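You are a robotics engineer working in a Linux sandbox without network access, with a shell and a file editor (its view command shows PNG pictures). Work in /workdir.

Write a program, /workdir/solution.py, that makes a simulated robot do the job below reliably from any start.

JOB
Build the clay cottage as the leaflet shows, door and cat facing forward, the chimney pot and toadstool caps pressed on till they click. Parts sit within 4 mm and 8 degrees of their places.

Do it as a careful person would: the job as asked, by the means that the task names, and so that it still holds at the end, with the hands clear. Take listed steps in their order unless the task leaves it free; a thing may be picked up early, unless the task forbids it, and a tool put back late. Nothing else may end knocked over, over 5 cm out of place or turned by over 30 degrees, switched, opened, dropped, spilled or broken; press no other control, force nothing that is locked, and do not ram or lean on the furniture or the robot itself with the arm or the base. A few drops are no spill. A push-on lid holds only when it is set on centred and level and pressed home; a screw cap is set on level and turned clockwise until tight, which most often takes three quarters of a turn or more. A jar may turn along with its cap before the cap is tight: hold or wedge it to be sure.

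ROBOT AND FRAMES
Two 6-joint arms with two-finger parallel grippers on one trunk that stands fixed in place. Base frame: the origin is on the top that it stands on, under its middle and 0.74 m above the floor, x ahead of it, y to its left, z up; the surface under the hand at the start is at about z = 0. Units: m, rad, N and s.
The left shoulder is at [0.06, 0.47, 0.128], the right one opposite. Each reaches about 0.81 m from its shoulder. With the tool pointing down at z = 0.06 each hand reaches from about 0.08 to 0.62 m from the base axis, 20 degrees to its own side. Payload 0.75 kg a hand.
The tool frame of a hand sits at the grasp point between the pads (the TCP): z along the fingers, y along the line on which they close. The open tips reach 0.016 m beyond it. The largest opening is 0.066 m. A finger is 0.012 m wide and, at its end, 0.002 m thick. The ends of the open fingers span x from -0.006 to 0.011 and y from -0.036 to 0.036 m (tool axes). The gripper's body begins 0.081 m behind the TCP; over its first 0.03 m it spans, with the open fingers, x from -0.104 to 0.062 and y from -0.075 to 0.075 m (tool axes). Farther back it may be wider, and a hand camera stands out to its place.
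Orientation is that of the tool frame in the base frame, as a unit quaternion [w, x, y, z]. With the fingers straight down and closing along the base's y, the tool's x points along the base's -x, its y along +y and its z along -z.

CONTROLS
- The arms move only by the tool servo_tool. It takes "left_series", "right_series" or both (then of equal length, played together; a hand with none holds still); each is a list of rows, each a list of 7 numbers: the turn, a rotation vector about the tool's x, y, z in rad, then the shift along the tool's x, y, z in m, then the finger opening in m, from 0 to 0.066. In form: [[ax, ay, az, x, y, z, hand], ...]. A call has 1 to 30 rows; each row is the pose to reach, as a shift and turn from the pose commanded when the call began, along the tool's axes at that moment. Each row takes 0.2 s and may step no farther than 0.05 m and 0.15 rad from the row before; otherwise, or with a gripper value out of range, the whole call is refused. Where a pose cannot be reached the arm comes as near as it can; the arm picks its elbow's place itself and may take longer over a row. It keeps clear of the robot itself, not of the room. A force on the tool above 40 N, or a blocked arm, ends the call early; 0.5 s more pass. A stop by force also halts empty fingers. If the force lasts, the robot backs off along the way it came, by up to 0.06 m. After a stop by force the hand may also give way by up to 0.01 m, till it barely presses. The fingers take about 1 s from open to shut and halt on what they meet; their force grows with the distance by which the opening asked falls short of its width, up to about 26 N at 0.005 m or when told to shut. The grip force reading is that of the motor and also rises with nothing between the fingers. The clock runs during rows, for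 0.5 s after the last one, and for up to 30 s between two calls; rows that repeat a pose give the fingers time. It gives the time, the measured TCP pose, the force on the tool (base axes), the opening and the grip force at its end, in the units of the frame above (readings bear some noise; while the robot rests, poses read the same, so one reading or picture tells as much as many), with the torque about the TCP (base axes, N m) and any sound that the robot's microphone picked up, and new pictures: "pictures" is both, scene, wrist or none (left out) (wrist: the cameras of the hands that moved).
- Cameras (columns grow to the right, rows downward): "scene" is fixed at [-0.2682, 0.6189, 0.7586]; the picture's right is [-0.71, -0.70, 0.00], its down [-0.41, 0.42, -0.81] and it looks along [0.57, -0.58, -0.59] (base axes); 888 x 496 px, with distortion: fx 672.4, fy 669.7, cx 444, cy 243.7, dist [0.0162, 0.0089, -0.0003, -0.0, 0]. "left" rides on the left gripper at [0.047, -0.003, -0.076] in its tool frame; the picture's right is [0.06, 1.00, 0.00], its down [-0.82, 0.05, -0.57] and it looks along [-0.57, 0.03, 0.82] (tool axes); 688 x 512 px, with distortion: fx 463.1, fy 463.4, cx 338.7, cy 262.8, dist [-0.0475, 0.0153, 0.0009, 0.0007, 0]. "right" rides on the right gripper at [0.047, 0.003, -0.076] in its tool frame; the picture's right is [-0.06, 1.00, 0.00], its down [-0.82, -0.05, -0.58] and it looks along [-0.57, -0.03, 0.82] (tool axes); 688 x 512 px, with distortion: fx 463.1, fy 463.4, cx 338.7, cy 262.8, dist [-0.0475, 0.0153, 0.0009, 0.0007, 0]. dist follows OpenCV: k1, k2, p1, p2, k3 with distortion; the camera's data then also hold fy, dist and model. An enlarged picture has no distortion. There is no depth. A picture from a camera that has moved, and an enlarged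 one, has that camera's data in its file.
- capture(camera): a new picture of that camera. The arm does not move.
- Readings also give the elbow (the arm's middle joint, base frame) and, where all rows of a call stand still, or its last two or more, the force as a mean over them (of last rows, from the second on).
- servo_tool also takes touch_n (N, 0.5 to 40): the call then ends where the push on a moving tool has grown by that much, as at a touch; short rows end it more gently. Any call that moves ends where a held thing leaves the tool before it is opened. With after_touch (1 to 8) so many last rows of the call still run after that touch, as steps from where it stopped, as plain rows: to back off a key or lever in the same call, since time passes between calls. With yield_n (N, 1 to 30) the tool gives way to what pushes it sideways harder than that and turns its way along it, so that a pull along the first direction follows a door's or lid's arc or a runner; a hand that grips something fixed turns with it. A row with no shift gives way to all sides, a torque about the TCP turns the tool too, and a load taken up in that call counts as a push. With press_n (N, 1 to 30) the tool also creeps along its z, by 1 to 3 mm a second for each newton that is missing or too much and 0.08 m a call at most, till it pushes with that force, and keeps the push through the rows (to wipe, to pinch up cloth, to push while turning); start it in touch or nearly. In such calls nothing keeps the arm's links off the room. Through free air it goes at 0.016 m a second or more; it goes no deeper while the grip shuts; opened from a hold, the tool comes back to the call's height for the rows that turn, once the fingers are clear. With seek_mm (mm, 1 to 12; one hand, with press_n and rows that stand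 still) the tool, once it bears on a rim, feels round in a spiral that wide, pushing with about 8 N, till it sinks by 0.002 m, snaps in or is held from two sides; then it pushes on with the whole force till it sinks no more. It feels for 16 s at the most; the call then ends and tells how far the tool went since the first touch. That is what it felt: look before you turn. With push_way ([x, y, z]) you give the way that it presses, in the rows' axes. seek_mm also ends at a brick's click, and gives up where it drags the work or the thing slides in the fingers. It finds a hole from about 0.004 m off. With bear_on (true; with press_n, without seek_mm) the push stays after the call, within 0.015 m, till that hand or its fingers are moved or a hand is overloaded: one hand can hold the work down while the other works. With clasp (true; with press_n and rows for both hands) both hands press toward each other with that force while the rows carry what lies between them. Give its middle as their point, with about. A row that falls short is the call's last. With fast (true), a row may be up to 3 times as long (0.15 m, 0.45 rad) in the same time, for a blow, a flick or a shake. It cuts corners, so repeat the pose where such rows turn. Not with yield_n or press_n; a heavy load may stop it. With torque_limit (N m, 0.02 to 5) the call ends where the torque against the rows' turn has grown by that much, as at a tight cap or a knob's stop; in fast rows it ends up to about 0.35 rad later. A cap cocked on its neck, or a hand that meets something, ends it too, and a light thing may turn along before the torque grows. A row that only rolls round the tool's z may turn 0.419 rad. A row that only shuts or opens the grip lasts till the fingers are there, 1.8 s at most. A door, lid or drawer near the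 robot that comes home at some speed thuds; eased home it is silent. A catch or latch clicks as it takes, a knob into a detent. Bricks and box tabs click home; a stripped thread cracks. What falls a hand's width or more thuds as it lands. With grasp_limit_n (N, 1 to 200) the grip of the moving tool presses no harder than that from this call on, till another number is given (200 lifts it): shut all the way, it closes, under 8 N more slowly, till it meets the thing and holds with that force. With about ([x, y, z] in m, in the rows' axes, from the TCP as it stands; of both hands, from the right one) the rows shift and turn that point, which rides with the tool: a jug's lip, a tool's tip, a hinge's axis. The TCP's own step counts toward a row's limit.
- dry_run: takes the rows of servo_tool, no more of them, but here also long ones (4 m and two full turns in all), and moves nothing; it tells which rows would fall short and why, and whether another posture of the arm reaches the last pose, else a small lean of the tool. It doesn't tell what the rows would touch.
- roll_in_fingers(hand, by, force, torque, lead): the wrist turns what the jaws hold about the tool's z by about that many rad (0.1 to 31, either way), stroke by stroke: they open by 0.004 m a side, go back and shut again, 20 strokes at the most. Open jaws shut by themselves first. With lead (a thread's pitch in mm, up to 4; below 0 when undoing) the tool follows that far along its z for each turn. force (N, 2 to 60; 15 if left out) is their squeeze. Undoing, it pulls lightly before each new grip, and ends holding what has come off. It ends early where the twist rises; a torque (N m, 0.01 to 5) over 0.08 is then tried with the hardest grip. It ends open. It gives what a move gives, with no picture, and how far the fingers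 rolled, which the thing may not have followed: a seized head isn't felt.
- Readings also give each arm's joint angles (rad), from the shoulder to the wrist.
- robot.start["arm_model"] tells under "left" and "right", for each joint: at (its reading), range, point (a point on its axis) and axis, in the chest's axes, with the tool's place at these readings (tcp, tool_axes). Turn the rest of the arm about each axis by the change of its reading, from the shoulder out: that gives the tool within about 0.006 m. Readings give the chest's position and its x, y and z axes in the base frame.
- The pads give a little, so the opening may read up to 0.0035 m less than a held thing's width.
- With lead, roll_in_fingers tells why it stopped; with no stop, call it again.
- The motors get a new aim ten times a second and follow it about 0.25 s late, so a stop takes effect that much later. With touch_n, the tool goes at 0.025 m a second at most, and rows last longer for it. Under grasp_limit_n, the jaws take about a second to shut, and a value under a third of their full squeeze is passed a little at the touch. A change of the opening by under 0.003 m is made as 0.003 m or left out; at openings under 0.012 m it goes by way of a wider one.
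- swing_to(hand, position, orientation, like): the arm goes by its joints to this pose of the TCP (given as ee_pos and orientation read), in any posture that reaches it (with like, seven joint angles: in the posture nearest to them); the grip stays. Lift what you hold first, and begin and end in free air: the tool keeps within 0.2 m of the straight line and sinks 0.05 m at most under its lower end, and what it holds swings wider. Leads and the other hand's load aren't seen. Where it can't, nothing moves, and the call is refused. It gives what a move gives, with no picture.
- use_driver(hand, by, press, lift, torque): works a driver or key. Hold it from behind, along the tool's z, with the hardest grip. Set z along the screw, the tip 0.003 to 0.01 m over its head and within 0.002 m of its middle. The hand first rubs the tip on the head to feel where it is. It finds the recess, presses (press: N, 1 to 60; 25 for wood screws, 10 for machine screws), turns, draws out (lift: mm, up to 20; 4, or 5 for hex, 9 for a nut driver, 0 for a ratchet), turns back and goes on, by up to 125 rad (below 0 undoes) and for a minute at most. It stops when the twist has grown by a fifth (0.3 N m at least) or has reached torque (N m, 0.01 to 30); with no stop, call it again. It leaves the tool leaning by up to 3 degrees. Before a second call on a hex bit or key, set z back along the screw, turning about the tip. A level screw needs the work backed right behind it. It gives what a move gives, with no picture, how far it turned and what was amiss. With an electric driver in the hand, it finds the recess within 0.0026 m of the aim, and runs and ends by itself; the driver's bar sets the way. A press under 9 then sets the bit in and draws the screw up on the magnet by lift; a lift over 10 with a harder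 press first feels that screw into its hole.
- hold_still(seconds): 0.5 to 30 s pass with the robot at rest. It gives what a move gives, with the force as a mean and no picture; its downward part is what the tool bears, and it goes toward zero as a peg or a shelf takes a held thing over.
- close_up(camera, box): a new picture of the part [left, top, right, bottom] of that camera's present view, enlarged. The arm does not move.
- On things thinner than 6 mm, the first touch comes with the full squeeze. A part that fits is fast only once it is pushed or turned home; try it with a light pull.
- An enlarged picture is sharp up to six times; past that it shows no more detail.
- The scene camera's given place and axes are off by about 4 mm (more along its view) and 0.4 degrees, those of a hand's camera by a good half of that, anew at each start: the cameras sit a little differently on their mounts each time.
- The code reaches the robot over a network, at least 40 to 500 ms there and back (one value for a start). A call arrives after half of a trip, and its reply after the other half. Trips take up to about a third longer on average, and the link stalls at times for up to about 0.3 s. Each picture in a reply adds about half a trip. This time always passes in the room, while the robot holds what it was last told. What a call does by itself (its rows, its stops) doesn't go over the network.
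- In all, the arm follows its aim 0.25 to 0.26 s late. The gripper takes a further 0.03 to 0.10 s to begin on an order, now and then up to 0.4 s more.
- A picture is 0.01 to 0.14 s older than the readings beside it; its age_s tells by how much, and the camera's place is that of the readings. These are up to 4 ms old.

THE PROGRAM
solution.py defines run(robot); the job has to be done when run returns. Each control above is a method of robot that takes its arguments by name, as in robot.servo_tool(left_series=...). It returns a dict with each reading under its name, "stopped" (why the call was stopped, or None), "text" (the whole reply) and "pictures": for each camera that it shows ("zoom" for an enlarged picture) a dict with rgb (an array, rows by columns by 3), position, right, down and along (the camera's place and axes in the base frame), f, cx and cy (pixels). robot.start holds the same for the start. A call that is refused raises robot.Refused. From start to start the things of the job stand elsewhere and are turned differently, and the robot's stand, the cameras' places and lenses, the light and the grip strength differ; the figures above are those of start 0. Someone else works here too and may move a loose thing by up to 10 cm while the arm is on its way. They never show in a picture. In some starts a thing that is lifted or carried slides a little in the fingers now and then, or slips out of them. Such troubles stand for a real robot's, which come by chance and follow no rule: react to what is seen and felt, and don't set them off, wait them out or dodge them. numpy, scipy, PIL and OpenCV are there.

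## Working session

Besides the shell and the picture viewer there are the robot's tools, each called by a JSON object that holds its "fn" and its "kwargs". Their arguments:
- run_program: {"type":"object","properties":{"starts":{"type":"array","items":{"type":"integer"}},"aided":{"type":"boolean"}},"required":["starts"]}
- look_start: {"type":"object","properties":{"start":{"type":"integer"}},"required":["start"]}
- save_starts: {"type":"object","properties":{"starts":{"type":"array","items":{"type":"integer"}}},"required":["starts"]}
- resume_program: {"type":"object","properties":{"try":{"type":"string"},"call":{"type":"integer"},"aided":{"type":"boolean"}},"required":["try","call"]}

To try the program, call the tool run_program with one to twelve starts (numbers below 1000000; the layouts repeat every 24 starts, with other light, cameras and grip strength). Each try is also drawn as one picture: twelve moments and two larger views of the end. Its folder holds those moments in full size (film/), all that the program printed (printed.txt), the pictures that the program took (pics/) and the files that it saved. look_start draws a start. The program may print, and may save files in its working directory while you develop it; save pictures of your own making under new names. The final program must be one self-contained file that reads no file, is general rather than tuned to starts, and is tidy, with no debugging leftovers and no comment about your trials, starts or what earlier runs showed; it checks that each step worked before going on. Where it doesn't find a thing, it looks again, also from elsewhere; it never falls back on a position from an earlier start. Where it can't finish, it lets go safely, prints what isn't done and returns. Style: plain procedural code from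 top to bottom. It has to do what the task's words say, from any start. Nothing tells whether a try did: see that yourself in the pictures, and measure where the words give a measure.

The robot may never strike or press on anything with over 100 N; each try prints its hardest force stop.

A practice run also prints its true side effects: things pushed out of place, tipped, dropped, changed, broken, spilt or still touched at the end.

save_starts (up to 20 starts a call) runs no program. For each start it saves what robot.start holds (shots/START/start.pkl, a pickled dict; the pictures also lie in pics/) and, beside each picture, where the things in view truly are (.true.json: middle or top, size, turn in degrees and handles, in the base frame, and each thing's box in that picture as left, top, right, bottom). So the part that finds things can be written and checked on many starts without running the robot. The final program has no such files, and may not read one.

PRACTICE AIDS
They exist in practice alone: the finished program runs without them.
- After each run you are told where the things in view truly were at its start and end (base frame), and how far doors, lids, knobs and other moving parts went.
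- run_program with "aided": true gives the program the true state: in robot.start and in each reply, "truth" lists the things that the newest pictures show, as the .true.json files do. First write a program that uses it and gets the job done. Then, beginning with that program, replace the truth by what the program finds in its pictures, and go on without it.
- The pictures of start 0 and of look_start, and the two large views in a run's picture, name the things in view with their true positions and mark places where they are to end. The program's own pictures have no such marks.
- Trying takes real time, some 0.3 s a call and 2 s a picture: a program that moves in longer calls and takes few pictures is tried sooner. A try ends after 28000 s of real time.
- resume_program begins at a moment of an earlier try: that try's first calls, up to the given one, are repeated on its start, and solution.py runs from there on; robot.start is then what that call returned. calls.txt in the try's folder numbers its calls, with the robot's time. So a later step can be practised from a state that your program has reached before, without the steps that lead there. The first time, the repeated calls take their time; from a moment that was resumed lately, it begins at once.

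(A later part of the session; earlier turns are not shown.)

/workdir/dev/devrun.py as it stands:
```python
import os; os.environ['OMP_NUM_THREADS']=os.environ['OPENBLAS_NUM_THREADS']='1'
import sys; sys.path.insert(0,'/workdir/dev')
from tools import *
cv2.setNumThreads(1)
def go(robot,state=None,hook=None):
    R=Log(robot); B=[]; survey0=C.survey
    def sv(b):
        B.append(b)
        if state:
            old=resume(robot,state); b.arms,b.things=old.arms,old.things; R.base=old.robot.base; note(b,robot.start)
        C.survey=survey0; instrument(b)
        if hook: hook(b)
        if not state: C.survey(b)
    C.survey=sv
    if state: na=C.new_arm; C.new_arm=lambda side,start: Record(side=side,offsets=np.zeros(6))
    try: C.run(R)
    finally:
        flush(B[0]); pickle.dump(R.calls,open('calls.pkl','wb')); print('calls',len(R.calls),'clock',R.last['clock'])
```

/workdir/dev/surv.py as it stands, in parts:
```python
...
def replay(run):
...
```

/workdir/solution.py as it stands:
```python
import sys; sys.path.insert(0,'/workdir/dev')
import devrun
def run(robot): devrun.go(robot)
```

```bash
cd /workdir; for r in 038_start77 039_start91; do ls -ld --time-style=full-iso runs/$r/solution.py runs/$r/pics | awk '{print $7,$9}'; done; stat -c '%w %n' runs/038_start77 runs/038_start77/st/30.pkl runs/051_start117 runs/051_start117/st/30.pkl; cat src/5_world.py
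```

```text
13:31:21.545157802 runs/038_start77/pics
13:02:40.623372123 runs/038_start77/solution.py
14:09:00.799573978 runs/039_start91/pics
13:42:52.269033999 runs/039_start91/solution.py
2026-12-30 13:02:40.616838610 +0000 runs/038_start77
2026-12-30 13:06:38.967105442 +0000 runs/038_start77/st/30.pkl
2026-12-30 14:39:38.577116745 +0000 runs/051_start117
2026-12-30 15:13:15.361213160 +0000 runs/051_start117/st/30.pkl
# ---------------------------------------------------------------- the things on the table

WORK_AREA = np.array([[-0.12, -0.62], [0.66, 0.42]])
CAMERA_SCATTER = spread(0.5, 0.5, 0.5, 0.15, 0.15, 0.15)  # of a calibrated camera from one pose to the next
SEATED = spread(1, 1, 1, 1.5, 1.5, 1.5)  # of a part about a roomy seat
SNUG = spread(0.4, 0.4, 0.3, 0.6, 0.6, 0.6)  # of a part about its seat in the cottage
STEADY = (0.35, 0.15, 0.35, 0.3, 0.4, 0.3)  # the deviations of a part that has not moved in the fingers
GOOD_FIT = 0.27
STORES = ("rack", "stand")


def good(fit):
    return fit is not None and fit.score > GOOD_FIT


def pose_of(thing):
    return thing.local if thing.holder is None else pose_of(thing.holder) @ thing.local


def middle_of(thing):
    return apply(pose_of(thing), thing.kind.centre)


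def the(bench, name):
    return next(thing for thing in bench.things if thing.name == name)


def base_of(thing):
    """The thing on the table that carries this one."""
    return thing if thing.holder is None else base_of(thing.holder)


def family(bench, thing):
    """A thing and all that it holds."""
    return [thing] + [member for part in bench.things if part.holder is thing for member in family(bench, part)]


def new_thing(bench, name, local, holder=None, seat=None):
    thing = Record(name=name, kind=KINDS[name], holder=holder, local=local, seat=seat, floor=0.0,
                   lost=False, known_way_round=False, clicked=False, misfits=[])
    bench.things.append(thing)
    return thing


def is_held(bench, part):
    return any(arm.load is part for arm in bench.arms.values())


def lose(thing):
    """Notes that a thing is not where it was, and has to be looked for."""
    thing.holder, thing.local, thing.seat, thing.lost = None, pose_of(thing), None, True


def empty_sockets(bench, thing):
    filled = [id(part.seat) for part in bench.things if part.holder is thing]
    return [place for place in thing.kind.sockets if id(place) not in filled]


def shape_of(bench, thing):
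    """Its solids and the mouths of its empty holes."""
    return thing.kind.solids + [place.mouth for place in empty_sockets(bench, thing) if place.mouth]


def placed(body, pose):
    return Record(**{**vars(body), "points": apply(pose, body.points), "centre": apply(pose, body.centre),
                     "planes": body.planes @ inv(pose), "sides": body.sides @ inv(pose)})


def assembly(bench, thing):
    """The shape of a thing with all that it holds."""
    parts = [part for part in bench.things if part.holder is thing]
    return shape_of(bench, thing) + [placed(body, part.local) for part in parts for body in assembly(bench, part)]


def stocked(name):
    """The solids of a thing as it comes: the rack and the stand are full."""
    solids = list(KINDS[name].solids)
    for place in KINDS[name].sockets:
        parts = KINDS[place.holds].solids if place.holds and name in STORES else []
        solids += [placed(body, place.seat) for body in parts] or ([place.mouth] if place.mouth else [])
    return solids


def in_front(bench, view, *ignored):
    """Poses in the camera's frame and solids of all that might hide a thing."""
    hands = [(inv(view.pose) @ arm.local, fingers(arm.opening) + GRIPPER_BODY) for arm in bench.arms.values()
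             if arm is not view.arm and not arm.parked]
    return hands + [(inv(view.pose) @ pose_of(thing), thing.kind.solids) for thing in bench.things
                    if not thing.lost and not any(thing is other for other in ignored)]


def colour_map(view, colour):
    if "tones" not in view.maps:
        view.maps["tones"] = tone(view, cv2.GaussianBlur(view.rgb, (0, 0), 1.0).clip(0))
    if colour not in view.maps:
        view.maps[colour] = likeness(view.maps["tones"], colour).astype(np.float32)
    return view.maps[colour]


def patches(view, free, name):
    """Places on the table under the patches that have the colour and about the size of such a thing."""
    sort = KINDS[name]
    mask = cv2.morphologyEx(((colour_map(view, sort.colour) > 0.5) * free).astype(np.uint8), cv2.MORPH_OPEN, np.ones((3, 3)))
    _, _, stats, centres = cv2.connectedComponentsWithStats(cv2.morphologyEx(mask, cv2.MORPH_CLOSE, np.ones((5, 5))))
    sizes, places = np.sort(np.ptp(sort.points, axis=0)), []
    for area, centre in zip(stats[1:, cv2.CC_STAT_AREA], centres[1:]):
        ray = view.pose[:3, :3] @ np.r_[(centre - view.centre) / view.focal, 1]
        depth = (sort.centre[2] - view.pose[2, 3]) / min(ray[2], -1e-3)
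        place, area = view.pose[:3, 3] + ray * depth, area * (depth / view.focal) ** 2
        least = 0.3 * sizes[0] * sizes[1] if is_small(sort) else 0.04 * sizes[1] * sizes[2]
        if least < area < 2 * sizes[1] * sizes[2] and np.all((place[:2] > WORK_AREA[0]) & (place[:2] < WORK_AREA[1])):
            places.append((area, place[:2]))
    return [place for _, place in sorted(places, key=lambda item: -item[0])[:6]]


def contrast(view, free, solids, pose, steps, pitch):
    """For each step of a shape from a pose, how far its colours lie inside its outline and not outside; and its outline's size."""
    seen = inv(view.pose) @ pose
    scale = view.focal / max(apply(seen, solids[0].centre)[2], 0.05)
    line = outline(view, seen, solids, [], max(5.0, solids[0].radius * scale / 12), whole=True)
    offsets, worth = (steps @ view.pose[:3, :3]).astype(np.float32), np.zeros(len(steps))
    for colour in set(line.colours) & set(COLOURS) - {"cream"}:
        k = (line.colours == colour) & ~line.inner
        if k.any():
            image, across = np.dstack([colour_map(view, colour), free]), max(2.0, 0.8 * pitch * scale) * line.outward[k]
            sides = [apply(seen, line.points[k] + side * across).astype(np.float32) for side in (-1, 1)]
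            inside, outside = [sample(image, project(view, offsets[:, None] + points), cv2.BORDER_CONSTANT) for points in sides]
            worth += np.sum((inside[..., 0] - outside[..., 0] - 0.15) * inside[..., 1] * outside[..., 1], 1)
    return worth, max(len(line.points), 1)


def slide(view, free, solids, pose, reach, pitch):
    """Slides a shape over the table to where it stands out best in the picture."""
    steps = np.array([(x, y, 0) for x, y in product(np.arange(-reach, reach + pitch / 2, pitch), repeat=2)])
    worth, size = contrast(view, free, solids, pose, steps, pitch)
    return worth.max() / size, moved(pose, steps[worth.argmax()])


def resting_poses(name, fallen):
    """The ways in which a thing may rest on the table, with its middle over the origin."""
    sort = KINDS[name]
    leans = [turn("y", np.pi / 2)] if name == "pot" and not fallen else [np.eye(4)]
    if fallen:
        leans += [turn("y", np.pi / 2)] if sort.symmetry == 0 else [turn("x", np.pi / 2), turn("x", -np.pi / 2)]
    poses = []
    for lean in leans:
        middle = apply(lean, sort.centre)
        rest = moved(lean, -np.r_[middle[:2], apply(lean, sort.points)[:, 2].min()])
        headings = 1 if sort.symmetry == 0 and lean[2, 2] ** 2 > 0.5 else 18 if is_small(sort) else 36
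        poses += [turn("z", 2 * np.pi * k / headings) @ rest for k in (range(-2, 3) if name == "leaflet" else range(headings))]
    return poses


def doubt(view, pose, sliding, turning, camera=CAMERA_SCATTER):
    """The covariance of a pose as seen, for a thing that may be so many mm and degrees off on the table."""
    upright = frame(pose[:3, :3].T)
    return carried(spread(sliding, sliding, 0.6, 0.3, 0.3, turning), upright) + carried(camera, inv(pose) @ view.pose)


def search(bench, view, name, solids, camera=CAMERA_SCATTER):
    """All that looks like such a thing in a picture, apart from the things already known."""
    sort, others = KINDS[name], in_front(bench, view)
    free, found = uncovered(view, others, 3), []
    reach, steps, turning = (0.4 * sort.radius, 4, 8) if is_small(sort) else (sort.radius, 12, 3)
    for place in patches(view, free, name):
        rests = [moved(rest, np.r_[place, 0]) for rest in resting_poses(name, False)]
        tried, fits = [], []
        rough = [slide(view, free, solids, rest, reach, reach / steps) for rest in rests]
        for worth, pose in sorted(rough, key=lambda item: -item[0]):
            if worth > 0.04 and len(tried) < 4 and all(np.trace(pose[:3, :3].T @ other[:3, :3]) < 2.7 for other in tried):
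                tried.append(pose)
                if not is_small(sort):
                    finer = [slide(view, free, solids, pose @ turn("z", k * 3.3 * DEG), reach / 6, reach / 30) for k in (-1, 0, 1)]
                    pose = max(finer, key=lambda item: item[0])[1]
                fits.append(track(view, inv(view.pose) @ pose, solids, doubt(view, pose, 2.5, turning, camera), others))
        fits = [fit for fit in fits if good(fit) and fit.share > 0.15]
        found += sorted(fits, key=lambda fit: -fit.score * fit.count ** 0.5)[:1]
    return found


def on_table(pose, sort, floor=0.0):
    """The nearest pose in which the thing rests squarely on the table, or on a top at this height."""
    axis = np.argmax(abs(pose[2, :3]))
    up = pose[:3, axis] * np.sign(pose[2, axis])
    rotation = Rotation.from_rotvec(np.cross(up, UP)).as_matrix() @ pose[:3, :3]
    if sort.symmetry == 0 and axis < 2:
        rotation = (turn("z", np.arctan2(pose[1, 2], pose[0, 2])) @ turn("y", np.pi / 2))[:3, :3]
    middle = apply(pose, sort.centre) - rotation @ sort.centre
    return frame(rotation, np.r_[middle[:2], floor - (sort.points @ rotation[2]).min()])


def calibrate(bench, sightings):
    """Fits the arms' joint offsets, the cameras' mounts and the things' places to the sightings."""
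    things = list({id(seen.thing): seen.thing for seen in sightings}.values())
    column = {id(owner): 12 * k for k, owner in enumerate(bench.arms.values())}
    column.update({id(thing): 24 + 3 * k for k, thing in enumerate(things)})
    for tolerance in (30, 10, 4, 3, 3):
        normal, pull = np.eye(24 + 3 * len(things)), np.zeros(24 + 3 * len(things))
        for arm in bench.arms.values():
            k = column[id(arm)]
            normal[k:k + 6, k:k + 6], pull[k:k + 6] = np.eye(6) / 0.03 ** 2, -arm.offsets / 0.03 ** 2
            normal[k + 6:k + 12, k + 6:k + 12] = inv(arm.mount_cov)
            pull[k + 6:k + 12] = -inv(arm.mount_cov) @ untwist(inv(arm.first_mount) @ arm.mount)
        for seen in sightings:
            arm, pose = seen.view.arm, seen.thing.local
            tool = forward(arm.side, seen.view.q + arm.offsets)
            expected = inv(tool @ arm.mount) @ pose
            effect = np.c_[-adjoint(inv(pose) @ shift(*tool[:3, 3])) @ jacobian(arm.side, seen.view.q + arm.offsets),
                           -adjoint(inv(expected)), adjoint(frame(pose[:3, :3].T))[:, [0, 1, 5]]]
            keep = inv(np.eye(6) + seen.fit.info @ carried(CAMERA_SCATTER, inv(expected)))
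            miss = untwist(inv(seen.fit.seen) @ expected)
            info, force = keep @ seen.fit.info, keep @ (seen.fit.pull - seen.fit.info @ miss)
            seen.misfit = np.sqrt(max(miss @ info @ miss, 0))
            weight = 1 / (1 + (seen.misfit / tolerance) ** 2)
            columns = np.r_[column[id(arm)] + np.arange(12), column[id(seen.thing)] + np.arange(3)]
            normal[np.ix_(columns, columns)] += weight * effect.T @ info @ effect
            pull[columns] += weight * effect.T @ force
        step = np.linalg.solve(normal, pull)
        for arm in bench.arms.values():
            k = column[id(arm)]
            arm.offsets, arm.mount = arm.offsets + step[k:k + 6], arm.mount @ twist(step[k + 6:k + 12])
            arm.local, arm.cov = forward(arm.side, arm.q + arm.offsets), inv(normal)[k:k + 12, k:k + 12]
        for thing in things:
            x, y, heading = step[column[id(thing)]:][:3]
            thing.local = frame(turn("z", heading)[:3, :3] @ thing.local[:3, :3], thing.local[:3, 3] + [x, y, 0])


def calibrate_mount(arm, view):
    """The fingertips show where the camera really sits on the hand."""
    seen, whole = inv(arm.mount), Record(**{**vars(view), "free": np.ones_like(view.free)})
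    whole.free[330:] = 0
    fit = track(whole, seen, fingers(arm.opening)[:2], carried(spread(2.5, 2.5, 3, 0.2, 0.2, 0.2), arm.mount))
    arm.mount_cov = spread(2.5, 2.5, 3, 0.2, 0.2, 0.2)
    if good(fit):
        arm.mount, arm.mount_cov = inv(fit.seen), carried(fit.cov + spread(0.3, 0.2, 0.3, 0, 0, 0), fit.seen)
    arm.first_mount, arm.cov = arm.mount, np.diag(np.r_[np.full(6, 0.025 ** 2), np.diag(arm.mount_cov)])


def camera_doubt(view):
    """Brings a picture's pose up to date with the calibration, and tells how uncertain it still is."""
    arm = view.arm
    tool = forward(arm.side, view.q + arm.offsets)
    view.pose = tool @ arm.mount
    effect = np.c_[adjoint(inv(view.pose) @ shift(*tool[:3, 3])) @ jacobian(arm.side, view.q + arm.offsets), np.eye(6)]
    return effect @ arm.cov @ effect.T + CAMERA_SCATTER


def slid_along(bench, views, view, fit):
    """The leaflet is too long for one picture: moves its fit along its length to where all the pictures show its ends."""
    pose, solids = view.pose @ fit.seen, KINDS["leaflet"].solids
    steps = np.outer(np.arange(-0.2, 0.2, 0.003), pose[:3, 1])
    worth = sum(contrast(other, uncovered(other, in_front(bench, other), 3), solids, pose, steps, 0.003)[0] for other in views)
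    pose = moved(pose, steps[worth.argmax()])
    return track(view, inv(view.pose) @ pose, solids, doubt(view, pose, 2, 1), in_front(bench, view)) or fit


def sight_again(bench, views, sightings):
    """Adds the other sightings of the thing sighted last, from the nearest picture on, calibrating as it goes."""
    first, thing = sightings[-1].view, sightings[-1].thing
    for view in sorted(views, key=lambda view: (view.arm is not first.arm, norm(view.pose[:3, 3] - first.pose[:3, 3])))[1:]:
        calibrate(bench, sightings)
        camera = camera_doubt(view)
        cov = doubt(view, thing.local, 2, 1, camera)
        fit = track(view, inv(view.pose) @ thing.local, stocked(thing.name), cov, in_front(bench, view, thing))
        if good(fit) and fit.share > 0.15:
            sightings.append(Record(view=view, thing=thing, fit=fit))


def take_stock(bench, views, name, count, sightings):
    """Finds so many things of a kind in the pictures, and adds all sightings of them."""
    fits = []
    for view in sorted(views, key=lambda view: -colour_map(view, KINDS[name].colour).sum()):
        fits += [(view, fit) for fit in search(bench, view, name, stocked(name), camera=camera_doubt(view))]
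        if count == 1 and any(fit.score > 0.42 and fit.share > 0.5 for _, fit in fits):
            break
    for view, fit in sorted(fits, key=lambda item: -item[1].score * item[1].share ** 0.5):
        known = [thing for thing in bench.things if thing.name == name]
        fit = slid_along(bench, views, view, fit) if name == "leaflet" and not known else fit
        pose = on_table(view.pose @ fit.seen, KINDS[name])
        if len(known) < count and all(norm(thing.local[:2, 3] - pose[:2, 3]) > 0.03 for thing in known):
            thing = new_thing(bench, name, pose)
            sightings.append(Record(view=view, thing=thing, fit=fit))
            sight_again(bench, views, sightings)
            for place in thing.kind.sockets if name in STORES else ():
                if place.holds:
                    new_thing(bench, place.holds, place.seat, thing, place)
    for view in views:
        view.maps.pop(KINDS[name].colour, None)


def shaded(view, shade=0.4):
    """The picture, for a part that may be in the shade of a hand."""
    return Record(**{**vars(view), "shade": shade})


def locate(bench, view, thing, sliding=2.0, turning=1.5):
    """Fits a thing that stands on the table to a picture, if need be with all that it holds; None if too little shows."""
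    pose, members = thing.local if thing.floor is None else on_table(thing.local, thing.kind, thing.floor), family(bench, thing)
    view, guess, cov = shaded(view, 0.4 * is_small(thing.kind)), inv(view.pose) @ pose, doubt(view, pose, sliding, turning)
    fit = track(view, guess, shape_of(bench, thing), cov, in_front(bench, view, thing))
    fits = [fit] if fit and fit.count > 60 else []
    if len(members) > 1 and not (fits and fit.score > 0.45):
        fit = track(view, guess, assembly(bench, thing), cov, in_front(bench, view, *members))
    fits += [fit] if fit and fit.count > 30 else []
    return max(fits, key=lambda fit: fit.score, default=None)


def offset(part, local):
    """The twist about its middle by which a part at this pose in its holder is off its place."""
    place = moved(part.seat.seat, part.seat.tight * (not part.clicked) * UP)
    return min((untwist(shift(*-part.kind.centre) @ inv(place @ spin) @ local @ shift(*part.kind.centre))
                for spin in variants(part.kind, 360)), key=lambda step: norm(step[3:]))


def out_of_place(part, local):
    """The roof is not keyed and can be centred again, so it is held to closer limits."""
    wrong, (aside, angle) = offset(part, local), (2.4, 4) if part.name == "roof" else (3.5, 7)
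    return norm(wrong[:2]) > aside * MM or norm(wrong[:3]) > 3.8 * MM or norm(wrong[3:]) > angle * DEG


def fit_part(bench, view, part, local, cov):
    guess = inv(view.pose) @ pose_of(part.holder) @ local
    return track(shaded(view), guess, part.kind.solids, cov, in_front(bench, view, part), 3.0)


def observe_part(bench, view, part):
    """Looks for a part in its holder and returns the best fit. In a snug seat it can only be in place or well out of it."""
    snug = part.name != "roof" and part.holder.name not in STORES
    fit = fit_part(bench, view, part, part.local, SNUG) if snug else None
    if not good(fit):
        roomy = spread(2.5, 2.5, 0.6, 0.7, 0.7, 3) if part.name == "roof" else SEATED * (4 if snug else 1)
        fit = fit_part(bench, view, part, part.local, roomy)
        if good(fit):
            local = inv(pose_of(part.holder)) @ view.pose @ fit.seen
            part.local = local if not snug or out_of_place(part, local) else part.local
    return fit


def about_pinch(local, *sigmas):
    """The covariance of a held part's pose from its deviations in the tool's axes, turning about the fingertips."""
    return carried(spread(*sigmas), inv(local) @ shift(*PINCH))


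def slippage(part):
    """The deviations of a part that has slid in the fingers. The cat's round body also rolls between them."""
    return (3, 1, 3, 2, 7, 7) if part.name == "cat" else (3, 0.12, 3, 0.25, 7, 0.25)


def own_look(bench, view):
    """A hand's picture of its own load: the picture, the tool's pose in it and all that may hide the load."""
    arm = view.arm
    hiding = in_front(bench, view, *family(bench, arm.load)) + [(inv(arm.mount), fingers(arm.opening))]
    return Record(**{**vars(view), "free": np.ones_like(view.free), "shade": 0.7}), inv(arm.mount), hiding


def fit_load(part, looks, local, sigmas):
    """Fits a held part to one picture after the other; returns the sum of the scores and its pose in the tool's frame."""
    cov, worth = about_pinch(local, *sigmas), 0.0
    for view, tool, hiding in looks:
        fit = track(view, tool @ local, part.kind.solids, cov, hiding, 3.0)
        if fit and fit.score > 0.12:
            local, worth = inv(tool) @ fit.seen, worth + fit.score
            cov = fit.cov + about_pinch(local, *STEADY)
    return worth, local


def observe_load(bench, view):
    """Refines from the hand's own picture how a part lies in the fingers; tells whether it lies about as it did."""
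    part, looks = view.arm.load, [own_look(bench, view)]
    worth, local = fit_load(part, looks, part.taken, STEADY)
    if worth < 0.15 or fit_load(part, looks, part.taken, slippage(part))[0] > worth + 0.1 + 0.08 * part.alarms:
        return False
    part.local = local
    return True


def measure_load(bench, own, side):
    """Measures in a hand's own picture and one from the side how a part lies in the fingers; tells whether it could."""
    part, tool, hand = own.arm.load, inv(side.pose) @ own.arm.local, fingers(own.arm.opening)
    tips = track(side, tool, hand[:2], spread(3, 3, 3, 0.3, 0.3, 0.3), [(tool, hand[2:])], 3.0)
    if not good(tips):
        return False
    looks = [(shaded(side), tips.seen @ shift(z=-PAD_OVERHANG), [(tips.seen, hand + GRIPPER_BODY)]), own_look(bench, own)]
    swings = (0, -12, 12, -25, 25, -40, 40, -60, 60)
    guesses = [shift(*PINCH) @ turn("y", angle * DEG) @ shift(*-PINCH) @ part.taken for angle in swings]
    worth = fit_load(part, looks, part.taken, STEADY)[0]
    fits = [fit_load(part, looks[::way], guess, slippage(part)) for guess in guesses for way in (1, -1)]
    fits = [fit_load(part, looks, guess, STEADY) for _, guess in sorted(fits, key=lambda fit: -fit[0])[:4]]
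    best = max(fits, key=lambda fit: fit[0])
    if best[0] > max(1.2 * worth, 0.55):
        part.local = part.taken = best[1]
    return max(best[0], worth) > 0.55


# ---------------------------------------------------------------- parts that have fallen

LOOK_ALIKE = {"white": ("cream", "steel"), "cream": ("steel",), "slate": ("steel",), "orange": ("red",), "red": ("orange",)}
FLIPS = [turn("z", k * np.pi / 2) @ turn("x", over) for k in range(4) for over in (0, np.pi)]


def novelty(bench, view, colour):
    """Where the picture has a colour that neither the table nor the known things account for."""
    alike = (colour, "white", *LOOK_ALIKE.get(colour, ()))
    known = [(seen, [body for body in solids if body.colour in alike]) for seen, solids in in_front(bench, view)]
    own = colour_map(view, colour) * uncovered(view, known, 2)
    return own * np.clip((view.maps["tones"][..., 2] - 0.08) / 0.1, 0, 1).astype(np.float32) if colour == "cream" else own


def evidence(bench, view, sort):
    """For each colour of a part, how much each pixel speaks for or against it. What may hide the part says little."""
    own = {colour: novelty(bench, view, colour) for colour in {body.colour for body in sort.solids} & set(COLOURS)}
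    standing = [(seen, [body for body in solids if body.colour not in ("green", "wood")]) for seen, solids in in_front(bench, view)]
    hiding, any_own = 0.4 * (1 - uncovered(view, standing, 0)), np.max(list(own.values()), 0)
    return {colour: np.maximum(0.7 * any_own + 0.3 * own[colour], hiding) - 0.45 for colour in own}


def facets(sort, random):
    """Random points on the outside of a part, about its middle, with their normals and colours."""
    count, bodies = 500, [(body, ConvexHull(body.points)) for body in sort.solids if not body.flat]
    corners = np.vstack([body.points[hull.simplices] for body, hull in bodies])
    areas = np.cumsum(norm(np.cross(corners[:, 1] - corners[:, 0], corners[:, 2] - corners[:, 0]), axis=1))
    k = np.searchsorted(areas, (np.arange(count) + 0.5) / count * areas[-1])
    points = np.sum(corners[k] * random.dirichlet([1, 1, 1], count)[..., None], 1)
    normals = np.vstack([hull.equations[:, :3] for _, hull in bodies])[k]
    colours = np.concatenate([[body.colour] * len(hull.simplices) for body, hull in bodies])[k]
    outer = np.all([((points + normals * MM) @ body.planes[:, :3].T + body.planes[:, 3]).max(1) > 0 for body, _ in bodies], 0)
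    return points[outer] - sort.centre, normals[outer], colours[outer]


def tumble(bench, views, name, start, depth):
    """How well and in which pose a part near a point covers the patches of its colours, by a narrowing random search.

    The point may be wrong by the given depth along the first picture's line of sight.
    """
    sort, random = KINDS[name], np.random.default_rng(0)
    (points, normals, colours), maps = facets(sort, random), [evidence(bench, view, sort) for view in views]
    rests = Rotation.from_matrix([rest[:3, :3] for rest in resting_poses(name, True)])
    turns = Rotation.concatenate([Rotation.random(2000, 0), rests[random.integers(len(rests), size=2000)]])
    middles = start + unit(views[0].pose[:3, 3] - start) * random.uniform(-depth, depth, (4000, 1))
    middles += random.normal(0, min(sort.radius, depth) / 4, (4000, 3))
    for width in np.geomspace(0.3, 0.02, 9):
        matrices = turns.as_matrix()
        places = (middles[:, None] + points @ matrices.transpose(0, 2, 1)).astype(np.float32)
        worth = -30 * np.maximum(-places[..., 2], 0).sum(1)
        for view, images in zip(views, maps):
            facing = np.maximum(np.einsum("pij,pi->pj", matrices, unit(view.pose[:3, 3] - middles)) @ normals.T, 0)
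            pixels = project(view, apply(inv(view.pose).astype(np.float32), places))
            blur = 0.3 * width * sort.radius * view.focal / norm(view.pose[:3, 3] - start)
            for colour in set(colours):
                own = colours == colour
                worth += np.sum(sample(cv2.GaussianBlur(images[colour], (0, 0), blur), pixels[:, own]) * facing[:, own], 1)
        best = np.argsort(-worth)[:60]
        cover = 8 * worth[best[0]] / len(views) / len(points)
        pose = frame(matrices[best[0]], middles[best[0]]) @ shift(*-sort.centre)
        again, jitter = np.r_[best, np.repeat(best, 25)], np.r_[np.zeros((60, 6)), random.normal(0, width, (1500, 6))]
        middles, turns = middles[again] + jitter[:, :3] * sort.radius / 2, Rotation.from_rotvec(jitter[:, 3:]) * turns[again]
    return cover, pose


def rests_on(pose, sort, floor):
    """Tells whether a part lies about squarely on a top at this height."""
    change = on_table(pose, sort, floor) - pose
    return abs(change[:3, 0 if sort.symmetry else 2:3]).max() < 0.05 and abs(apply(change, sort.centre)[2]) < 0.003


def fit_loose(bench, views, part, guess):
    """Fits a part to the pictures from a rough pose, also turned over or round, or set squarely on the table or a board."""
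    sort, middle = part.kind, apply(guess, part.kind.centre)
    pivot = shift(*middle - PINCH)
    looks = [(shaded(view), inv(view.pose) @ pivot, in_front(bench, view, part)) for view in views]
    poses = [guess @ about_middle(sort, flip) for flip in (FLIPS if sort.symmetry else FLIPS[:2])]
    poses += [] if sort.symmetry else [shift(*middle - sort.centre)]
    fits = []
    for pose, floor in product(poses, (None, 0.0, 0.016)):
        pose = pose if floor is None else on_table(pose, sort, floor)
        if norm(apply(pose, sort.centre) - middle) < 0.02:
            local = inv(pivot) @ pose
            for sigmas in ((3.5, 3.5, 3.5, 6, 6, 6), (0.8, 0.8, 0.8, 2, 2, 2)):
                worth, local = fit_load(part, looks, local, np.multiply(sigmas, 1 if floor is None else (1, 1, 0.3, 0.05, 0.05, 1)))
            match = np.mean([colour_match(view, tool @ local, sort.solids) for view, tool, _ in looks])
            square = floor is not None and rests_on(pivot @ local, sort, floor)
            fits.append(Record(score=worth / len(views), pose=pivot @ local, floor=floor if square else None,
                               merit=match / 2 + 0.1 * square))
    return max(fits, key=lambda fit: fit.score + fit.merit)


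def make_out(bench, views, part, start):
    """The best fit of a part that lies anyhow near a point; None if it does not seem to be there."""
    first = tumble(bench, views, part.name, start, 0.05)
    cover, pose = max(first, tumble(bench, views, part.name, apply(first[1], part.kind.centre), 0.006), key=lambda fit: fit[0])
    fit = fit_loose(bench, views, part, pose) if cover > 0.2 else None
    return fit if fit and fit.score > 0.3 else None


def settle(bench, part, fit):
    """Notes where a part has been found, which may be in a socket for it."""
    part.local, part.floor = fit.pose, fit.floor
    for holder in bench.things:
        for place in empty_sockets(bench, holder) if not holder.lost else ():
            seat = seat_pose(holder, place)
            if place.holds == part.name and norm(apply(seat, part.kind.centre) - middle_of(part)) < 0.005 and fit.pose[2, 2] > 0.98:
                part.holder, part.local, part.seat, part.clicked = holder, inv(pose_of(holder)) @ fit.pose, place, False
```

```bash
cd /workdir; cat src/8_job.py src/4_arms.py
```

```text
# ---------------------------------------------------------------- the job

# The leaflet's order, in three stages. The cottage is looked over after each.
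STAGES = (("light", "log", "door", "wall"), ("roof", "pot"), ("stem", "cap", "cat", "fence"))
LEAFLET = sum(STAGES, ())


def make_safe(bench):
    """After a trouble: lifts the hands off the work, and opens those that are empty."""
    for arm in bench.arms.values():
        if not arm.load and arm.asked == 0:
            set_fingers(bench, arm, arm.opening + TAKING_GAP)
        if arm.local[2, 3] < 0.17:
            glide(bench, arm, moved(arm.local, 0.045 * UP), 0.008, free=False)
        if not arm.load and arm.asked < WIDE_OPEN:
            set_fingers(bench, arm, WIDE_OPEN)


def carry(bench, part, holder, place):
    """Takes a part one step toward its place: there, or to a stopover."""
    if is_held(bench, part):
        check_grip(part.holder)
        if not part.steady:
            examine(bench, part.holder)
    elif part.name in OTHER_WAYS and part.holder is None and not part.known_way_round:
        check_way_round(bench, part)
    plan, store, stop = plan_step(bench, part, holder, place, part.misfits[-1] if len(part.misfits) > 2 else None)
    if not is_held(bench, part):
        if part.name == "roof" and stop is place:
            scout(bench, plan.arm, holder, place)
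        pick(bench, part, plan)
        if part.floor is None:
            part.floor, part.steady = 0.0, False
            return
    part.misfits.append(stop)
    if put(bench, part, store, stop):
        part.misfits = []


def is_fitted(part):
    in_cottage = part.seat is not None and base_of(part).name == "lawn"
    return in_cottage and not out_of_place(part, part.local) and (part.clicked or not part.seat.tight)


def open_places(bench, names):
    """The places of the cottage for such parts that still need work, in the leaflet's order, each with the part in it."""
    cottage = family(bench, the(bench, "lawn"))
    places = [(holder, place, None) for holder in cottage for place in empty_sockets(bench, holder)]
    places += [(part.holder, part.seat, part) for part in cottage[1:] if not is_fitted(part)]
    places = [item for item in places if item[1].holds in names]
    return sorted(places, key=lambda item: (LEAFLET.index(item[1].holds), item[2] is None))


def next_part(bench, name):
    parts = [thing for thing in bench.things if thing.name == name and base_of(thing).name != "lawn"]
    return min(parts, key=lambda part: (not is_held(bench, part), norm(middle_of(part) - SHOULDER["right"])))


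def work(bench, names):
    """Does the next thing that these parts need. A part in the fingers comes first."""
    held = [arm.load for arm in bench.arms.values() if arm.load]
    for thing in bench.things:
        if thing.lost and thing.holder is None:
            find(bench, thing)
    places = [item for item in open_places(bench, [held[0].name]) if item[2] is None] if held else open_places(bench, names)
    for holder, place, part in places[:1]:
        if part is None:
            carry(bench, next_part(bench, place.holds), holder, place)
        elif not out_of_place(part, part.local):
            press(bench, part)
        elif part.name == "roof":
            centre_roof(bench, part)
        else:
            carry(bench, part, holder, place)


def inspect(bench):
    """Looks the cottage over from two sides. A part that should show well and does not is looked for."""
    lawn = the(bench, "lawn")
    arm, parts = nearer_arm(bench, middle_of(lawn)), family(bench, lawn)[1:]
    park(bench, other_arm(bench, arm))
    fits, roofs = [], []
    for around in (-60, 60):
        view = look_at(bench, arm, middle_of(lawn) + 0.03 * UP, 0.3, around)
        update_base(bench, view, lawn)
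        fits.append([observe_part(bench, view, part) for part in parts])
        roofs.append([part.local for part in parts if part.name == "roof"])
    for first, second in zip(*roofs):
        the(bench, "roof").local = between(first, second, 0.5)
    for part, views in zip(parts, zip(*fits)):
        if not any(map(good, views)) and any(fit and fit.share > 0.5 for fit in views):
            confirm(bench, arm, part)


def build(bench, names):
    """Works until a look at the cottage shows all these parts in place, and tries again after troubles."""
    troubles = []
    for _ in range(100):
        try:
            if not open_places(bench, names):
                inspect(bench)
                if not open_places(bench, names):
                    return
            work(bench, names)
            troubles = []
        except (Trouble, bench.robot.Refused) as trouble:
            troubles.append(str(trouble))
            if troubles.count(str(trouble)) > 4:
                raise
            print("Trying again, because", trouble)
            with suppress(Trouble, bench.robot.Refused):
                make_safe(bench)
    raise Trouble("the tries are used up")


def set_down(bench, arm):
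    """Puts the hand's load down at a stopover or, failing that, on the nearest free spot of the table."""
    part, points = arm.load, obstacles(bench, arm.load)
    for store, stop in stopovers(bench, part, points)[:20]:
        with suppress(Trouble):
            if arm.load is None or put(bench, part, store, stop):
                return
    spots = free_spots(part, points)
    if arm.load and spots:
        spot = min(spots, key=lambda spot: norm(spot - middle_of(part)))
        travel(bench, arm, pointing(spot + 0.12 * UP, bearing(arm, spot)))
        glide(bench, arm, moved(arm.local, -apply(pose_of(part), part.kind.points)[:, 2].min() * UP), 0.005, free=False)
        lose(part)
        let_go(bench, arm, part)


def clear_hands(bench):
    for arm in sorted(bench.arms.values(), key=lambda arm: arm.load is None):
        with suppress(Trouble, bench.robot.Refused):
            make_safe(bench)
            if arm.load:
                set_down(bench, arm)
        with suppress(Trouble, bench.robot.Refused):
            park(bench, arm)


def run(robot):
    bench = Record(robot=robot, arms={side: new_arm(side, robot.start) for side in SHOULDER}, things=[], clicks=0)
    note(bench, robot.start)
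    try:
        survey(bench)
        for stage in range(len(STAGES)):
            build(bench, sum(STAGES[:stage + 1], ()))
        print("The cottage is built.")
    except (Trouble, robot.Refused) as trouble:
        undone = [part.name for part in bench.things if part.name in LEAFLET and not is_fitted(part)] + missing(bench)
        print("Stopping, because", trouble)
        print("Not done:", ", ".join(name for name in undone if name in LEAFLET) or "the last check")
    clear_hands(bench)
# ---------------------------------------------------------------- the arms

WIDE_OPEN = 0.066
STIFFNESS = np.array([265, 265, 223, 100, 100, 100])  # N m / rad


def rotation_of(quaternion):
    return Rotation.from_quat(np.roll(quaternion, -1)).as_matrix()


def camera_of(picture):
    axes = np.array([picture["right"], picture["down"], picture["along"]]).T
    return frame(Rotation.from_matrix(axes).as_matrix(), picture["position"])


def new_arm(side, start):
    """An arm holds things like a board does, so it too has a holder and a pose in that holder's frame."""
    tool = frame(rotation_of(start[side + "_orientation"]), start[side + "_ee_pos"])
    picture = start["pictures"][side]
    rgb = picture["rgb"].astype(np.float32)
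    grey = np.median(rgb[:150, :, 1]) * np.array([0.95, 1, 0.86])
    mount = inv(tool) @ camera_of(picture)
    return Record(name="hand", side=side, holder=None, local=tool, q=None, offsets=np.zeros(6), mount=mount, aim=None,
                  trim=np.zeros(6), opening=WIDE_OPEN, asked=WIDE_OPEN, table=table_colour(rgb, grey),
                  load=None, parked=True, failures=[])


def note(bench, reply):
    """Takes in the readings of a reply. The tool's position refines the coarser joint angles."""
    bench.clicks += any(word in str(reply.get("heard")) for word in ("snap", "click"))
    for side, arm in bench.arms.items():
        q = np.delete(reply[side + "_joint angles"], 2) * JOINT_SIGNS[side]
        lever = jacobian(side, q)[:3]
        miss = np.array(reply[side + "_ee_pos"]) - forward(side, q)[:3, 3]
        arm.q = q + lever.T @ np.linalg.solve(lever @ lever.T + 0.03 * np.eye(3), miss)
        arm.local, arm.opening = forward(side, arm.q + arm.offsets), reply[side + "_grip_width"]


def lag(arm, q, way):
    """How far the joints come to rest beyond their aims: they sag with the reach, and trail by their friction."""
    reach = norm(apply(forward(arm.side, q), -0.1 * UP)[:2] - SHOULDER[arm.side][:2])
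    return (np.array([0, 50 * reach - 4, 7.3, 0, 0, 0]) - way * np.array([0.7, 24 * reach + 2, 5, 1.5, 1.5, 2.5])) * 1e-3


def arrive(bench, arm, aim, reply):
    """Takes in the reply to a move. After an early stop the motors' aim is known only roughly."""
    note(bench, reply)
    arm.aim = aim
    if reply["stopped"]:
        arm.aim = forward(arm.side, arm.q - lag(arm, arm.q, 0))
        raise Trouble("the " + arm.side + " hand was stopped: " + reply["stopped"])
    return reply


def swing(bench, arm, tool):
    """Goes by the joints to a pose in free air."""
    q = inverse(arm.side, tool) - arm.offsets
    q -= lag(arm, q, np.clip((q - arm.q) / 0.03, -1, 1))
    aim = forward(arm.side, q)
    arm.trim = 0.7 * arm.trim
    arrive(bench, arm, aim, bench.robot.swing_to(hand=arm.side, position=aim[:3, 3].tolist(),
                                                 orientation=np.roll(Rotation.from_matrix(aim[:3, :3]).as_quat(), 1).tolist(),
                                                 like=np.insert(q * JOINT_SIGNS[arm.side], 2, 0).tolist()))


def play(bench, arm, aims, **options):
    """Sends the motors through these aims, one in each row."""
    rows = [np.r_[np.roll(untwist(inv(arm.aim) @ aim), 3), arm.asked].tolist() for aim in aims]
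    return arrive(bench, arm, aims[-1], bench.robot.servo_tool(**{arm.side + "_series": rows}, **options))


def glide(bench, arm, goal, stride=0.02, free=True, **options):
    """Moves straight to a pose, leading each joint by its friction. In free air it learns that lead."""
    step = untwist(inv(arm.local) @ goal)
    rows = int(min(max(norm(step[:3]) / stride, norm(step[3:]) / 0.08), 26)) + 1
    path = np.array([inverse(arm.side, between(arm.local, goal, k / rows)) - arm.offsets for k in range(rows + 1)])
    ways = np.clip(np.diff(path, axis=0) * rows / 4e-4, -1, 1)
    aims = [forward(arm.side, q - lag(arm, q, way) + arm.trim) for q, way in zip(path[1:], ways)]
    reply = play(bench, arm, aims + aims[-1:] * 2, **options)
    if free:
        arm.trim = 0.97 * arm.trim + 0.35 * np.clip(path[-1] - arm.q, -0.008, 0.008)
    return reply


def seek(bench, arm):
    """Has the hand feel round for the hole on whose rim its load is about to bear, and then stop pushing."""
    note(bench, bench.robot.servo_tool(**{arm.side + "_series": [[0, 0, 0, 0, 0, 0, arm.asked]] * 3},
                                       press_n=4, seek_mm=4, push_way=(-arm.aim[2, :3]).tolist()))
    swing(bench, arm, arm.local)


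def set_fingers(bench, arm, opening, **options):
    arm.asked = float(np.clip(opening, 0, WIDE_OPEN))
    return play(bench, arm, [arm.aim], **options)


def view_of(arm, picture):
    """A picture without distortion, with its camera's pose and the part that the fingers leave free."""
    rgb = picture["rgb"]
    if "dist" in picture:
        lens, plain = [np.array([[picture["f"], 0, picture["cx"]], [0, picture[key], picture["cy"]], [0, 0, 1]])
                       for key in ("fy", "f")]
        maps = cv2.initUndistortRectifyMap(lens, np.array(picture["dist"], float), None, plain, rgb.shape[1::-1], cv2.CV_32FC1)
        rgb = cv2.remap(rgb, *maps, cv2.INTER_CUBIC, borderMode=cv2.BORDER_REPLICATE)
    rgb = rgb.astype(np.float32)
    view = Record(arm=arm, q=arm.q, pose=arm.local @ arm.mount, rgb=rgb, table=table_colour(rgb, arm.table), maps={}, shade=0.0,
                  focal=picture["f"], centre=np.array([picture["cx"], picture["cy"]]), free=np.ones(rgb.shape[:2], np.float32))
    view.free = uncovered(view, [(inv(arm.mount), fingers(arm.opening))], 3)
    return view


def uncovered(view, shapes, margin):
    """The free part of a picture without these shapes, given by their poses in the camera's frame."""
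    free = view.free.copy()
    for seen, solids in shapes:
        for body in solids:
            points = apply(seen, body.points)
            if points[:, 2].min() > 0.003:
                hull = cv2.convexHull(project(view, points).clip(-3e4, 3e4).astype(np.int32))
                cv2.fillConvexPoly(free, hull, 0)
                cv2.polylines(free, [hull], True, 0, 2 * margin + 1)
    return free


def snap(bench, arm):
    return view_of(arm, play(bench, arm, [arm.aim], pictures="wrist")["pictures"][arm.side])


def enlarge(bench, view, point, times):
    """A closer picture of a point of the present view."""
    size = np.array(view.rgb.shape[1::-1])
    corner = np.clip(project(view, apply(inv(view.pose), point)) - size / times / 2, 0, size - size / times)
    reply = bench.robot.close_up(camera=view.arm.side, box=np.r_[corner, corner + size / times].astype(int).tolist())
    return Record(**{**vars(view_of(view.arm, reply["pictures"]["zoom"])), "table": view.table})
```

```bash
cd /workdir; cat dev/surv.py; sed -n 1,122p src/7_handling.py
```

```text
"""Replays the survey of recorded runs: python3 dev/surv.py RUN_startS ..."""
import os; os.environ['OMP_NUM_THREADS']=os.environ['OPENBLAS_NUM_THREADS']='1'
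import sys; sys.path.insert(0,'/workdir/dev')
from tools import *
cv2.setNumThreads(1)
def pic(path):
    p=json.load(open(path[:-4]+'.json')); p['rgb']=cv2.imread(path)[:,:,::-1].copy(); return p
class Replay:
    Refused=KeyError
    def __init__(s,run):
        s.d='/workdir/runs/'+run; s.calls=pickle.load(open(s.d+'/calls.pkl','rb')); s.k=0
        s.pics=sorted(glob.glob(s.d+'/pics/*.png'),key=lambda f:int(os.path.basename(f).split('_')[0]))[3:]
        s.start=dict(pickle.load(open('/workdir/shots/%d/start.pkl'%(int(run.split('start')[1])%24),'rb')))
        s.start['pictures']={k:pic(s.d+'/pics/000_%s.png'%k) for k in('left','right','scene')}
        st=s.start
        for side in ('left','right'):   # the readings at the start, from the picture's pose and the first mount
            pass
    def __getattr__(s,n):
        def g(**k):
            name,_,r=s.calls[s.k]; s.k+=1
            if name!=n or s.k>30: raise Trouble('replay ends')
            r=dict(r)
            if k.get('pictures'): f=s.pics.pop(0); r['pictures']={f.split('_')[-1][:-4]:pic(f)}
            return r
        return g
def replay(run):
    R=Replay(run); arms,_=load(sorted(glob.glob(R.d+'/st/*.pkl'),key=lambda f:int(os.path.basename(f)[:-4]))[0])
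    b=Record(robot=R,arms={s:new_arm(s,R.start) for s in SHOULDER},things=[],clicks=0)
    for s,a in b.arms.items():
        ref=pickle.load(open('/workdir/shots/0/start.pkl','rb')); a.mount=new_arm(s,ref).mount
    note(b,R.start)
    try: C.survey(b)
    except Trouble as e: print(e)
    return b
if __name__=='__main__':
    for run in sys.argv[1:]:
        t0=time.time(); b=replay(run)
        print(run,'%.0fs'%(time.time()-t0),[(t.name,mm(middle_of(t))[:2].round().tolist(),round(heading(t.local))) for t in b.things if t.holder is None],flush=True)
# ---------------------------------------------------------------- taking stock

KIT = {"lawn": 1, "rack": 1, "stand": 1, "roof": 1, "leaflet": 1, "cap": 2, "cat": 1, "pot": 1, "light": 1, "stem": 2}
# Where each camera looks to see its side of the table: x, y, distance, heading and tilt.
SURVEY = {
    "left": [(0.43, 0.22, 0.36, -10, -5), (0.40, 0.02, 0.36, -45, 0), (0.24, 0.08, 0.30, -110, -10),
             (0.10, 0.16, 0.34, -70, -20), (0.24, 0.10, 0.28, -20, 5)],
    "right": [(0.42, -0.46, 0.36, 0, -15), (0.38, -0.31, 0.34, 50, -15), (0.22, -0.42, 0.32, -15, -20),
              (0.18, -0.31, 0.30, 70, -10), (0.05, -0.24, 0.34, 120, -15), (0.23, -0.13, 0.32, 100, 5),
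              (0.22, 0.03, 0.34, 65, 10), (0.28, -0.17, 0.30, 10, -20), (0.44, -0.14, 0.36, 45, 0)],
}


def viewpoint(arm, target, distance, heading, tilt):
    """The pose of the tool from which its camera sees a point just above the gap between the fingers."""
    tool = pointing((0, 0, 0), heading, tilt)
    return moved(tool, target - apply(tool @ arm.mount, np.array([0, -0.14, 1]) * distance))


def bearing(arm, point):
    return np.arctan2(*(point - SHOULDER[arm.side])[1::-1])


def park(bench, arm):
    if not arm.parked:
        travel(bench, arm, pointing((0.28, SHOULDER[arm.side][1], 0.26)))
        arm.parked = True


def look_at(bench, arm, target, distance, around=0):
    """A picture of a point, taken from about so many degrees round from the arm's own side."""
    shape, points = hand_shape(WIDE_OPEN, arm.load), around_arm(bench, arm)
    options = product(range(-120, 121, 20), range(-20, 50, 10))
    for heading, tilt in sorted(options, key=lambda option: abs(option[0] - around) / 2 + abs(option[1] + 10)):
        tool = viewpoint(arm, target, distance, bearing(arm, target) + heading * DEG, tilt * DEG)
        if joint_room(inverse(arm.side, tool) - arm.offsets) > 0.1 and clearance(tool, shape, points) > 0.025:
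            with suppress(NoWay):
                travel(bench, arm, tool)
                return snap(bench, arm)
    raise NoWay("the " + arm.side + " camera cannot look there")


def nearer_arm(bench, point):
    return bench.arms["left" if point[1] > 0.08 else "right"]


def missing(bench):
    return [name for name, count in KIT.items() if sum(thing.name == name for thing in bench.things) < count]


def survey(bench):
    views, sightings = [], []
    for side, arm in bench.arms.items():
        calibrate_mount(arm, view_of(arm, bench.robot.start["pictures"][side]))
        for x, y, distance, heading, tilt in SURVEY[side]:
            swing(bench, arm, viewpoint(arm, np.array([x, y, 0]), distance, heading * DEG, tilt * DEG))
            views.append(snap(bench, arm))
        swing(bench, arm, pointing((0.28, SHOULDER[side][1], 0.26)))
    for name, count in KIT.items():
        take_stock(bench, views, name, count, sightings)
    for around, side in product((70, -70), ("right", "left")):
        for x, y, *_ in SURVEY[side]:
            if not missing(bench):
                break
            with suppress(NoWay):
                park(bench, other_arm(bench, bench.arms[side]))
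                views.append(look_at(bench, bench.arms[side], np.array([x, y, 0]), 0.3, around))
                for name in missing(bench):
                    take_stock(bench, views[-1:], name, KIT[name], sightings)
    if set(missing(bench)) - {"leaflet"}:
        raise Trouble("not found: " + ", ".join(missing(bench)))
    calibrate(bench, sightings)


def spot_part(bench, view, part, tried):
    """Looks from several sides at each patch of a picture that might be a lost part; tells whether one was."""
    places = patches(view, novelty(bench, view, part.kind.colour) > 0.5, part.name)
    starts = [np.r_[place, part.kind.centre[2]] for place in places if all(norm(place - other[:2]) > 0.015 for other in tried)]
    guesses = [(tumble(bench, [view], part.name, start, 0.02)[0], start) for start in starts]
    for cover, start in sorted(guesses, key=lambda guess: -guess[0]):
        if cover > 0.3:
            views = [view]
            for around in (0, -65, 65):
                with suppress(NoWay):
                    views.append(look_at(bench, view.arm, start, 0.22 + part.kind.radius, around))
            tried.append(start)
            fit = make_out(bench, views, part, start)
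            if fit:
                settle(bench, part, fit)
                return True
    return False


def spot_lawn(bench, view, lawn):
    """Tells whether the lawn, with all that is built on it, shows in a picture, and notes its place."""
    fits = search(bench, view, lawn.name, assembly(bench, lawn))
    if fits:
        lawn.local = on_table(view.pose @ max(fits, key=lambda fit: fit.score).seen, lawn.kind)
    return bool(fits)


def find(bench, thing):
    """Looks for a thing that is not where it was: first around that place, then all over the table."""
    last, members, tried = middle_of(thing) * [1, 1, 0], family(bench, thing), []
    for member in members:
        member.lost, member.known_way_round = True, False
    looks = [(nearer_arm(bench, last).side, last, around) for around in (0, 70, -70)]
    farther = [(side, np.array([x, y, 0]), 0) for side in SURVEY for x, y, *_ in SURVEY[side]]
    for side, target, around in looks + sorted(farther, key=lambda look: norm(look[1] - last)):
        with suppress(NoWay):
            park(bench, other_arm(bench, bench.arms[side]))
            view = look_at(bench, bench.arms[side], target, 0.34, around)
            if spot_lawn(bench, view, thing) if thing.name == "lawn" else spot_part(bench, view, thing, tried):
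                for member in members:
                    member.lost = False
                return
    raise Trouble("the " + thing.name + " is nowhere to be seen")


# ---------------------------------------------------------------- picking and placing

SQUEEZE = {"light": 18}  # N; its thin plastic does not bear a full grip
```

```bash
cd /workdir; cat > dev/mem.py <<'E'
import sys,resource,time; sys.path.insert(0,'/workdir/dev')
import surv
print('base MB',resource.getrusage(0).ru_maxrss//1024)
t=time.time(); b=surv.replay(sys.argv[1]); print('peak MB',resource.getrusage(0).ru_maxrss//1024,'%.0fs'%(time.time()-t), len(b.things))
E
python3 dev/mem.py 038_start77; grep -n "^import\|^from" src/*.py; sed -n 1,12p dev/tools.py
```

```text
base MB 92
peak MB 385 22s 22
src/1_geometry.py:7:from contextlib import suppress
src/1_geometry.py:8:from itertools import product
src/1_geometry.py:9:from types import SimpleNamespace as Record
src/1_geometry.py:11:import cv2
src/1_geometry.py:12:import numpy as np
src/1_geometry.py:13:from numpy.linalg import inv, norm
src/1_geometry.py:14:from scipy.spatial import ConvexHull
src/1_geometry.py:15:from scipy.spatial.transform import Rotation
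src/build.py:1:import glob,os
import sys,pickle,glob,json,time; sys.path.insert(0,'/workdir/dev')
import cottage as C
from cottage import *
np.set_printoptions(linewidth=220,precision=2,suppress=True)
def draw(view,items,scale=1,box=None,others=()):
    im=np.clip(view.rgb,0,255).astype(np.uint8)[:,:,::-1].copy(); x0,y0=(box or (0,0))[:2]
    if box: im=im[box[1]:box[3],box[0]:box[2]]
    im=cv2.resize(im,None,fx=scale,fy=scale,interpolation=cv2.INTER_CUBIC if scale>1 else cv2.INTER_AREA)
    for i,(X,m) in enumerate(items):
        o=outline(view,X,m,[it for j,it in enumerate(items) if j!=i]+list(others),spacing=5/scale)
        for u,s in zip((project(view,apply(X,o.points))-[x0,y0]+.5)*scale-.5,o.inner): cv2.circle(im,tuple(np.int32(u.clip(-1e4,1e4)*16)),10,(255,255,0) if s else (255,0,255),-1,cv2.LINE_AA,4)
    return im
```

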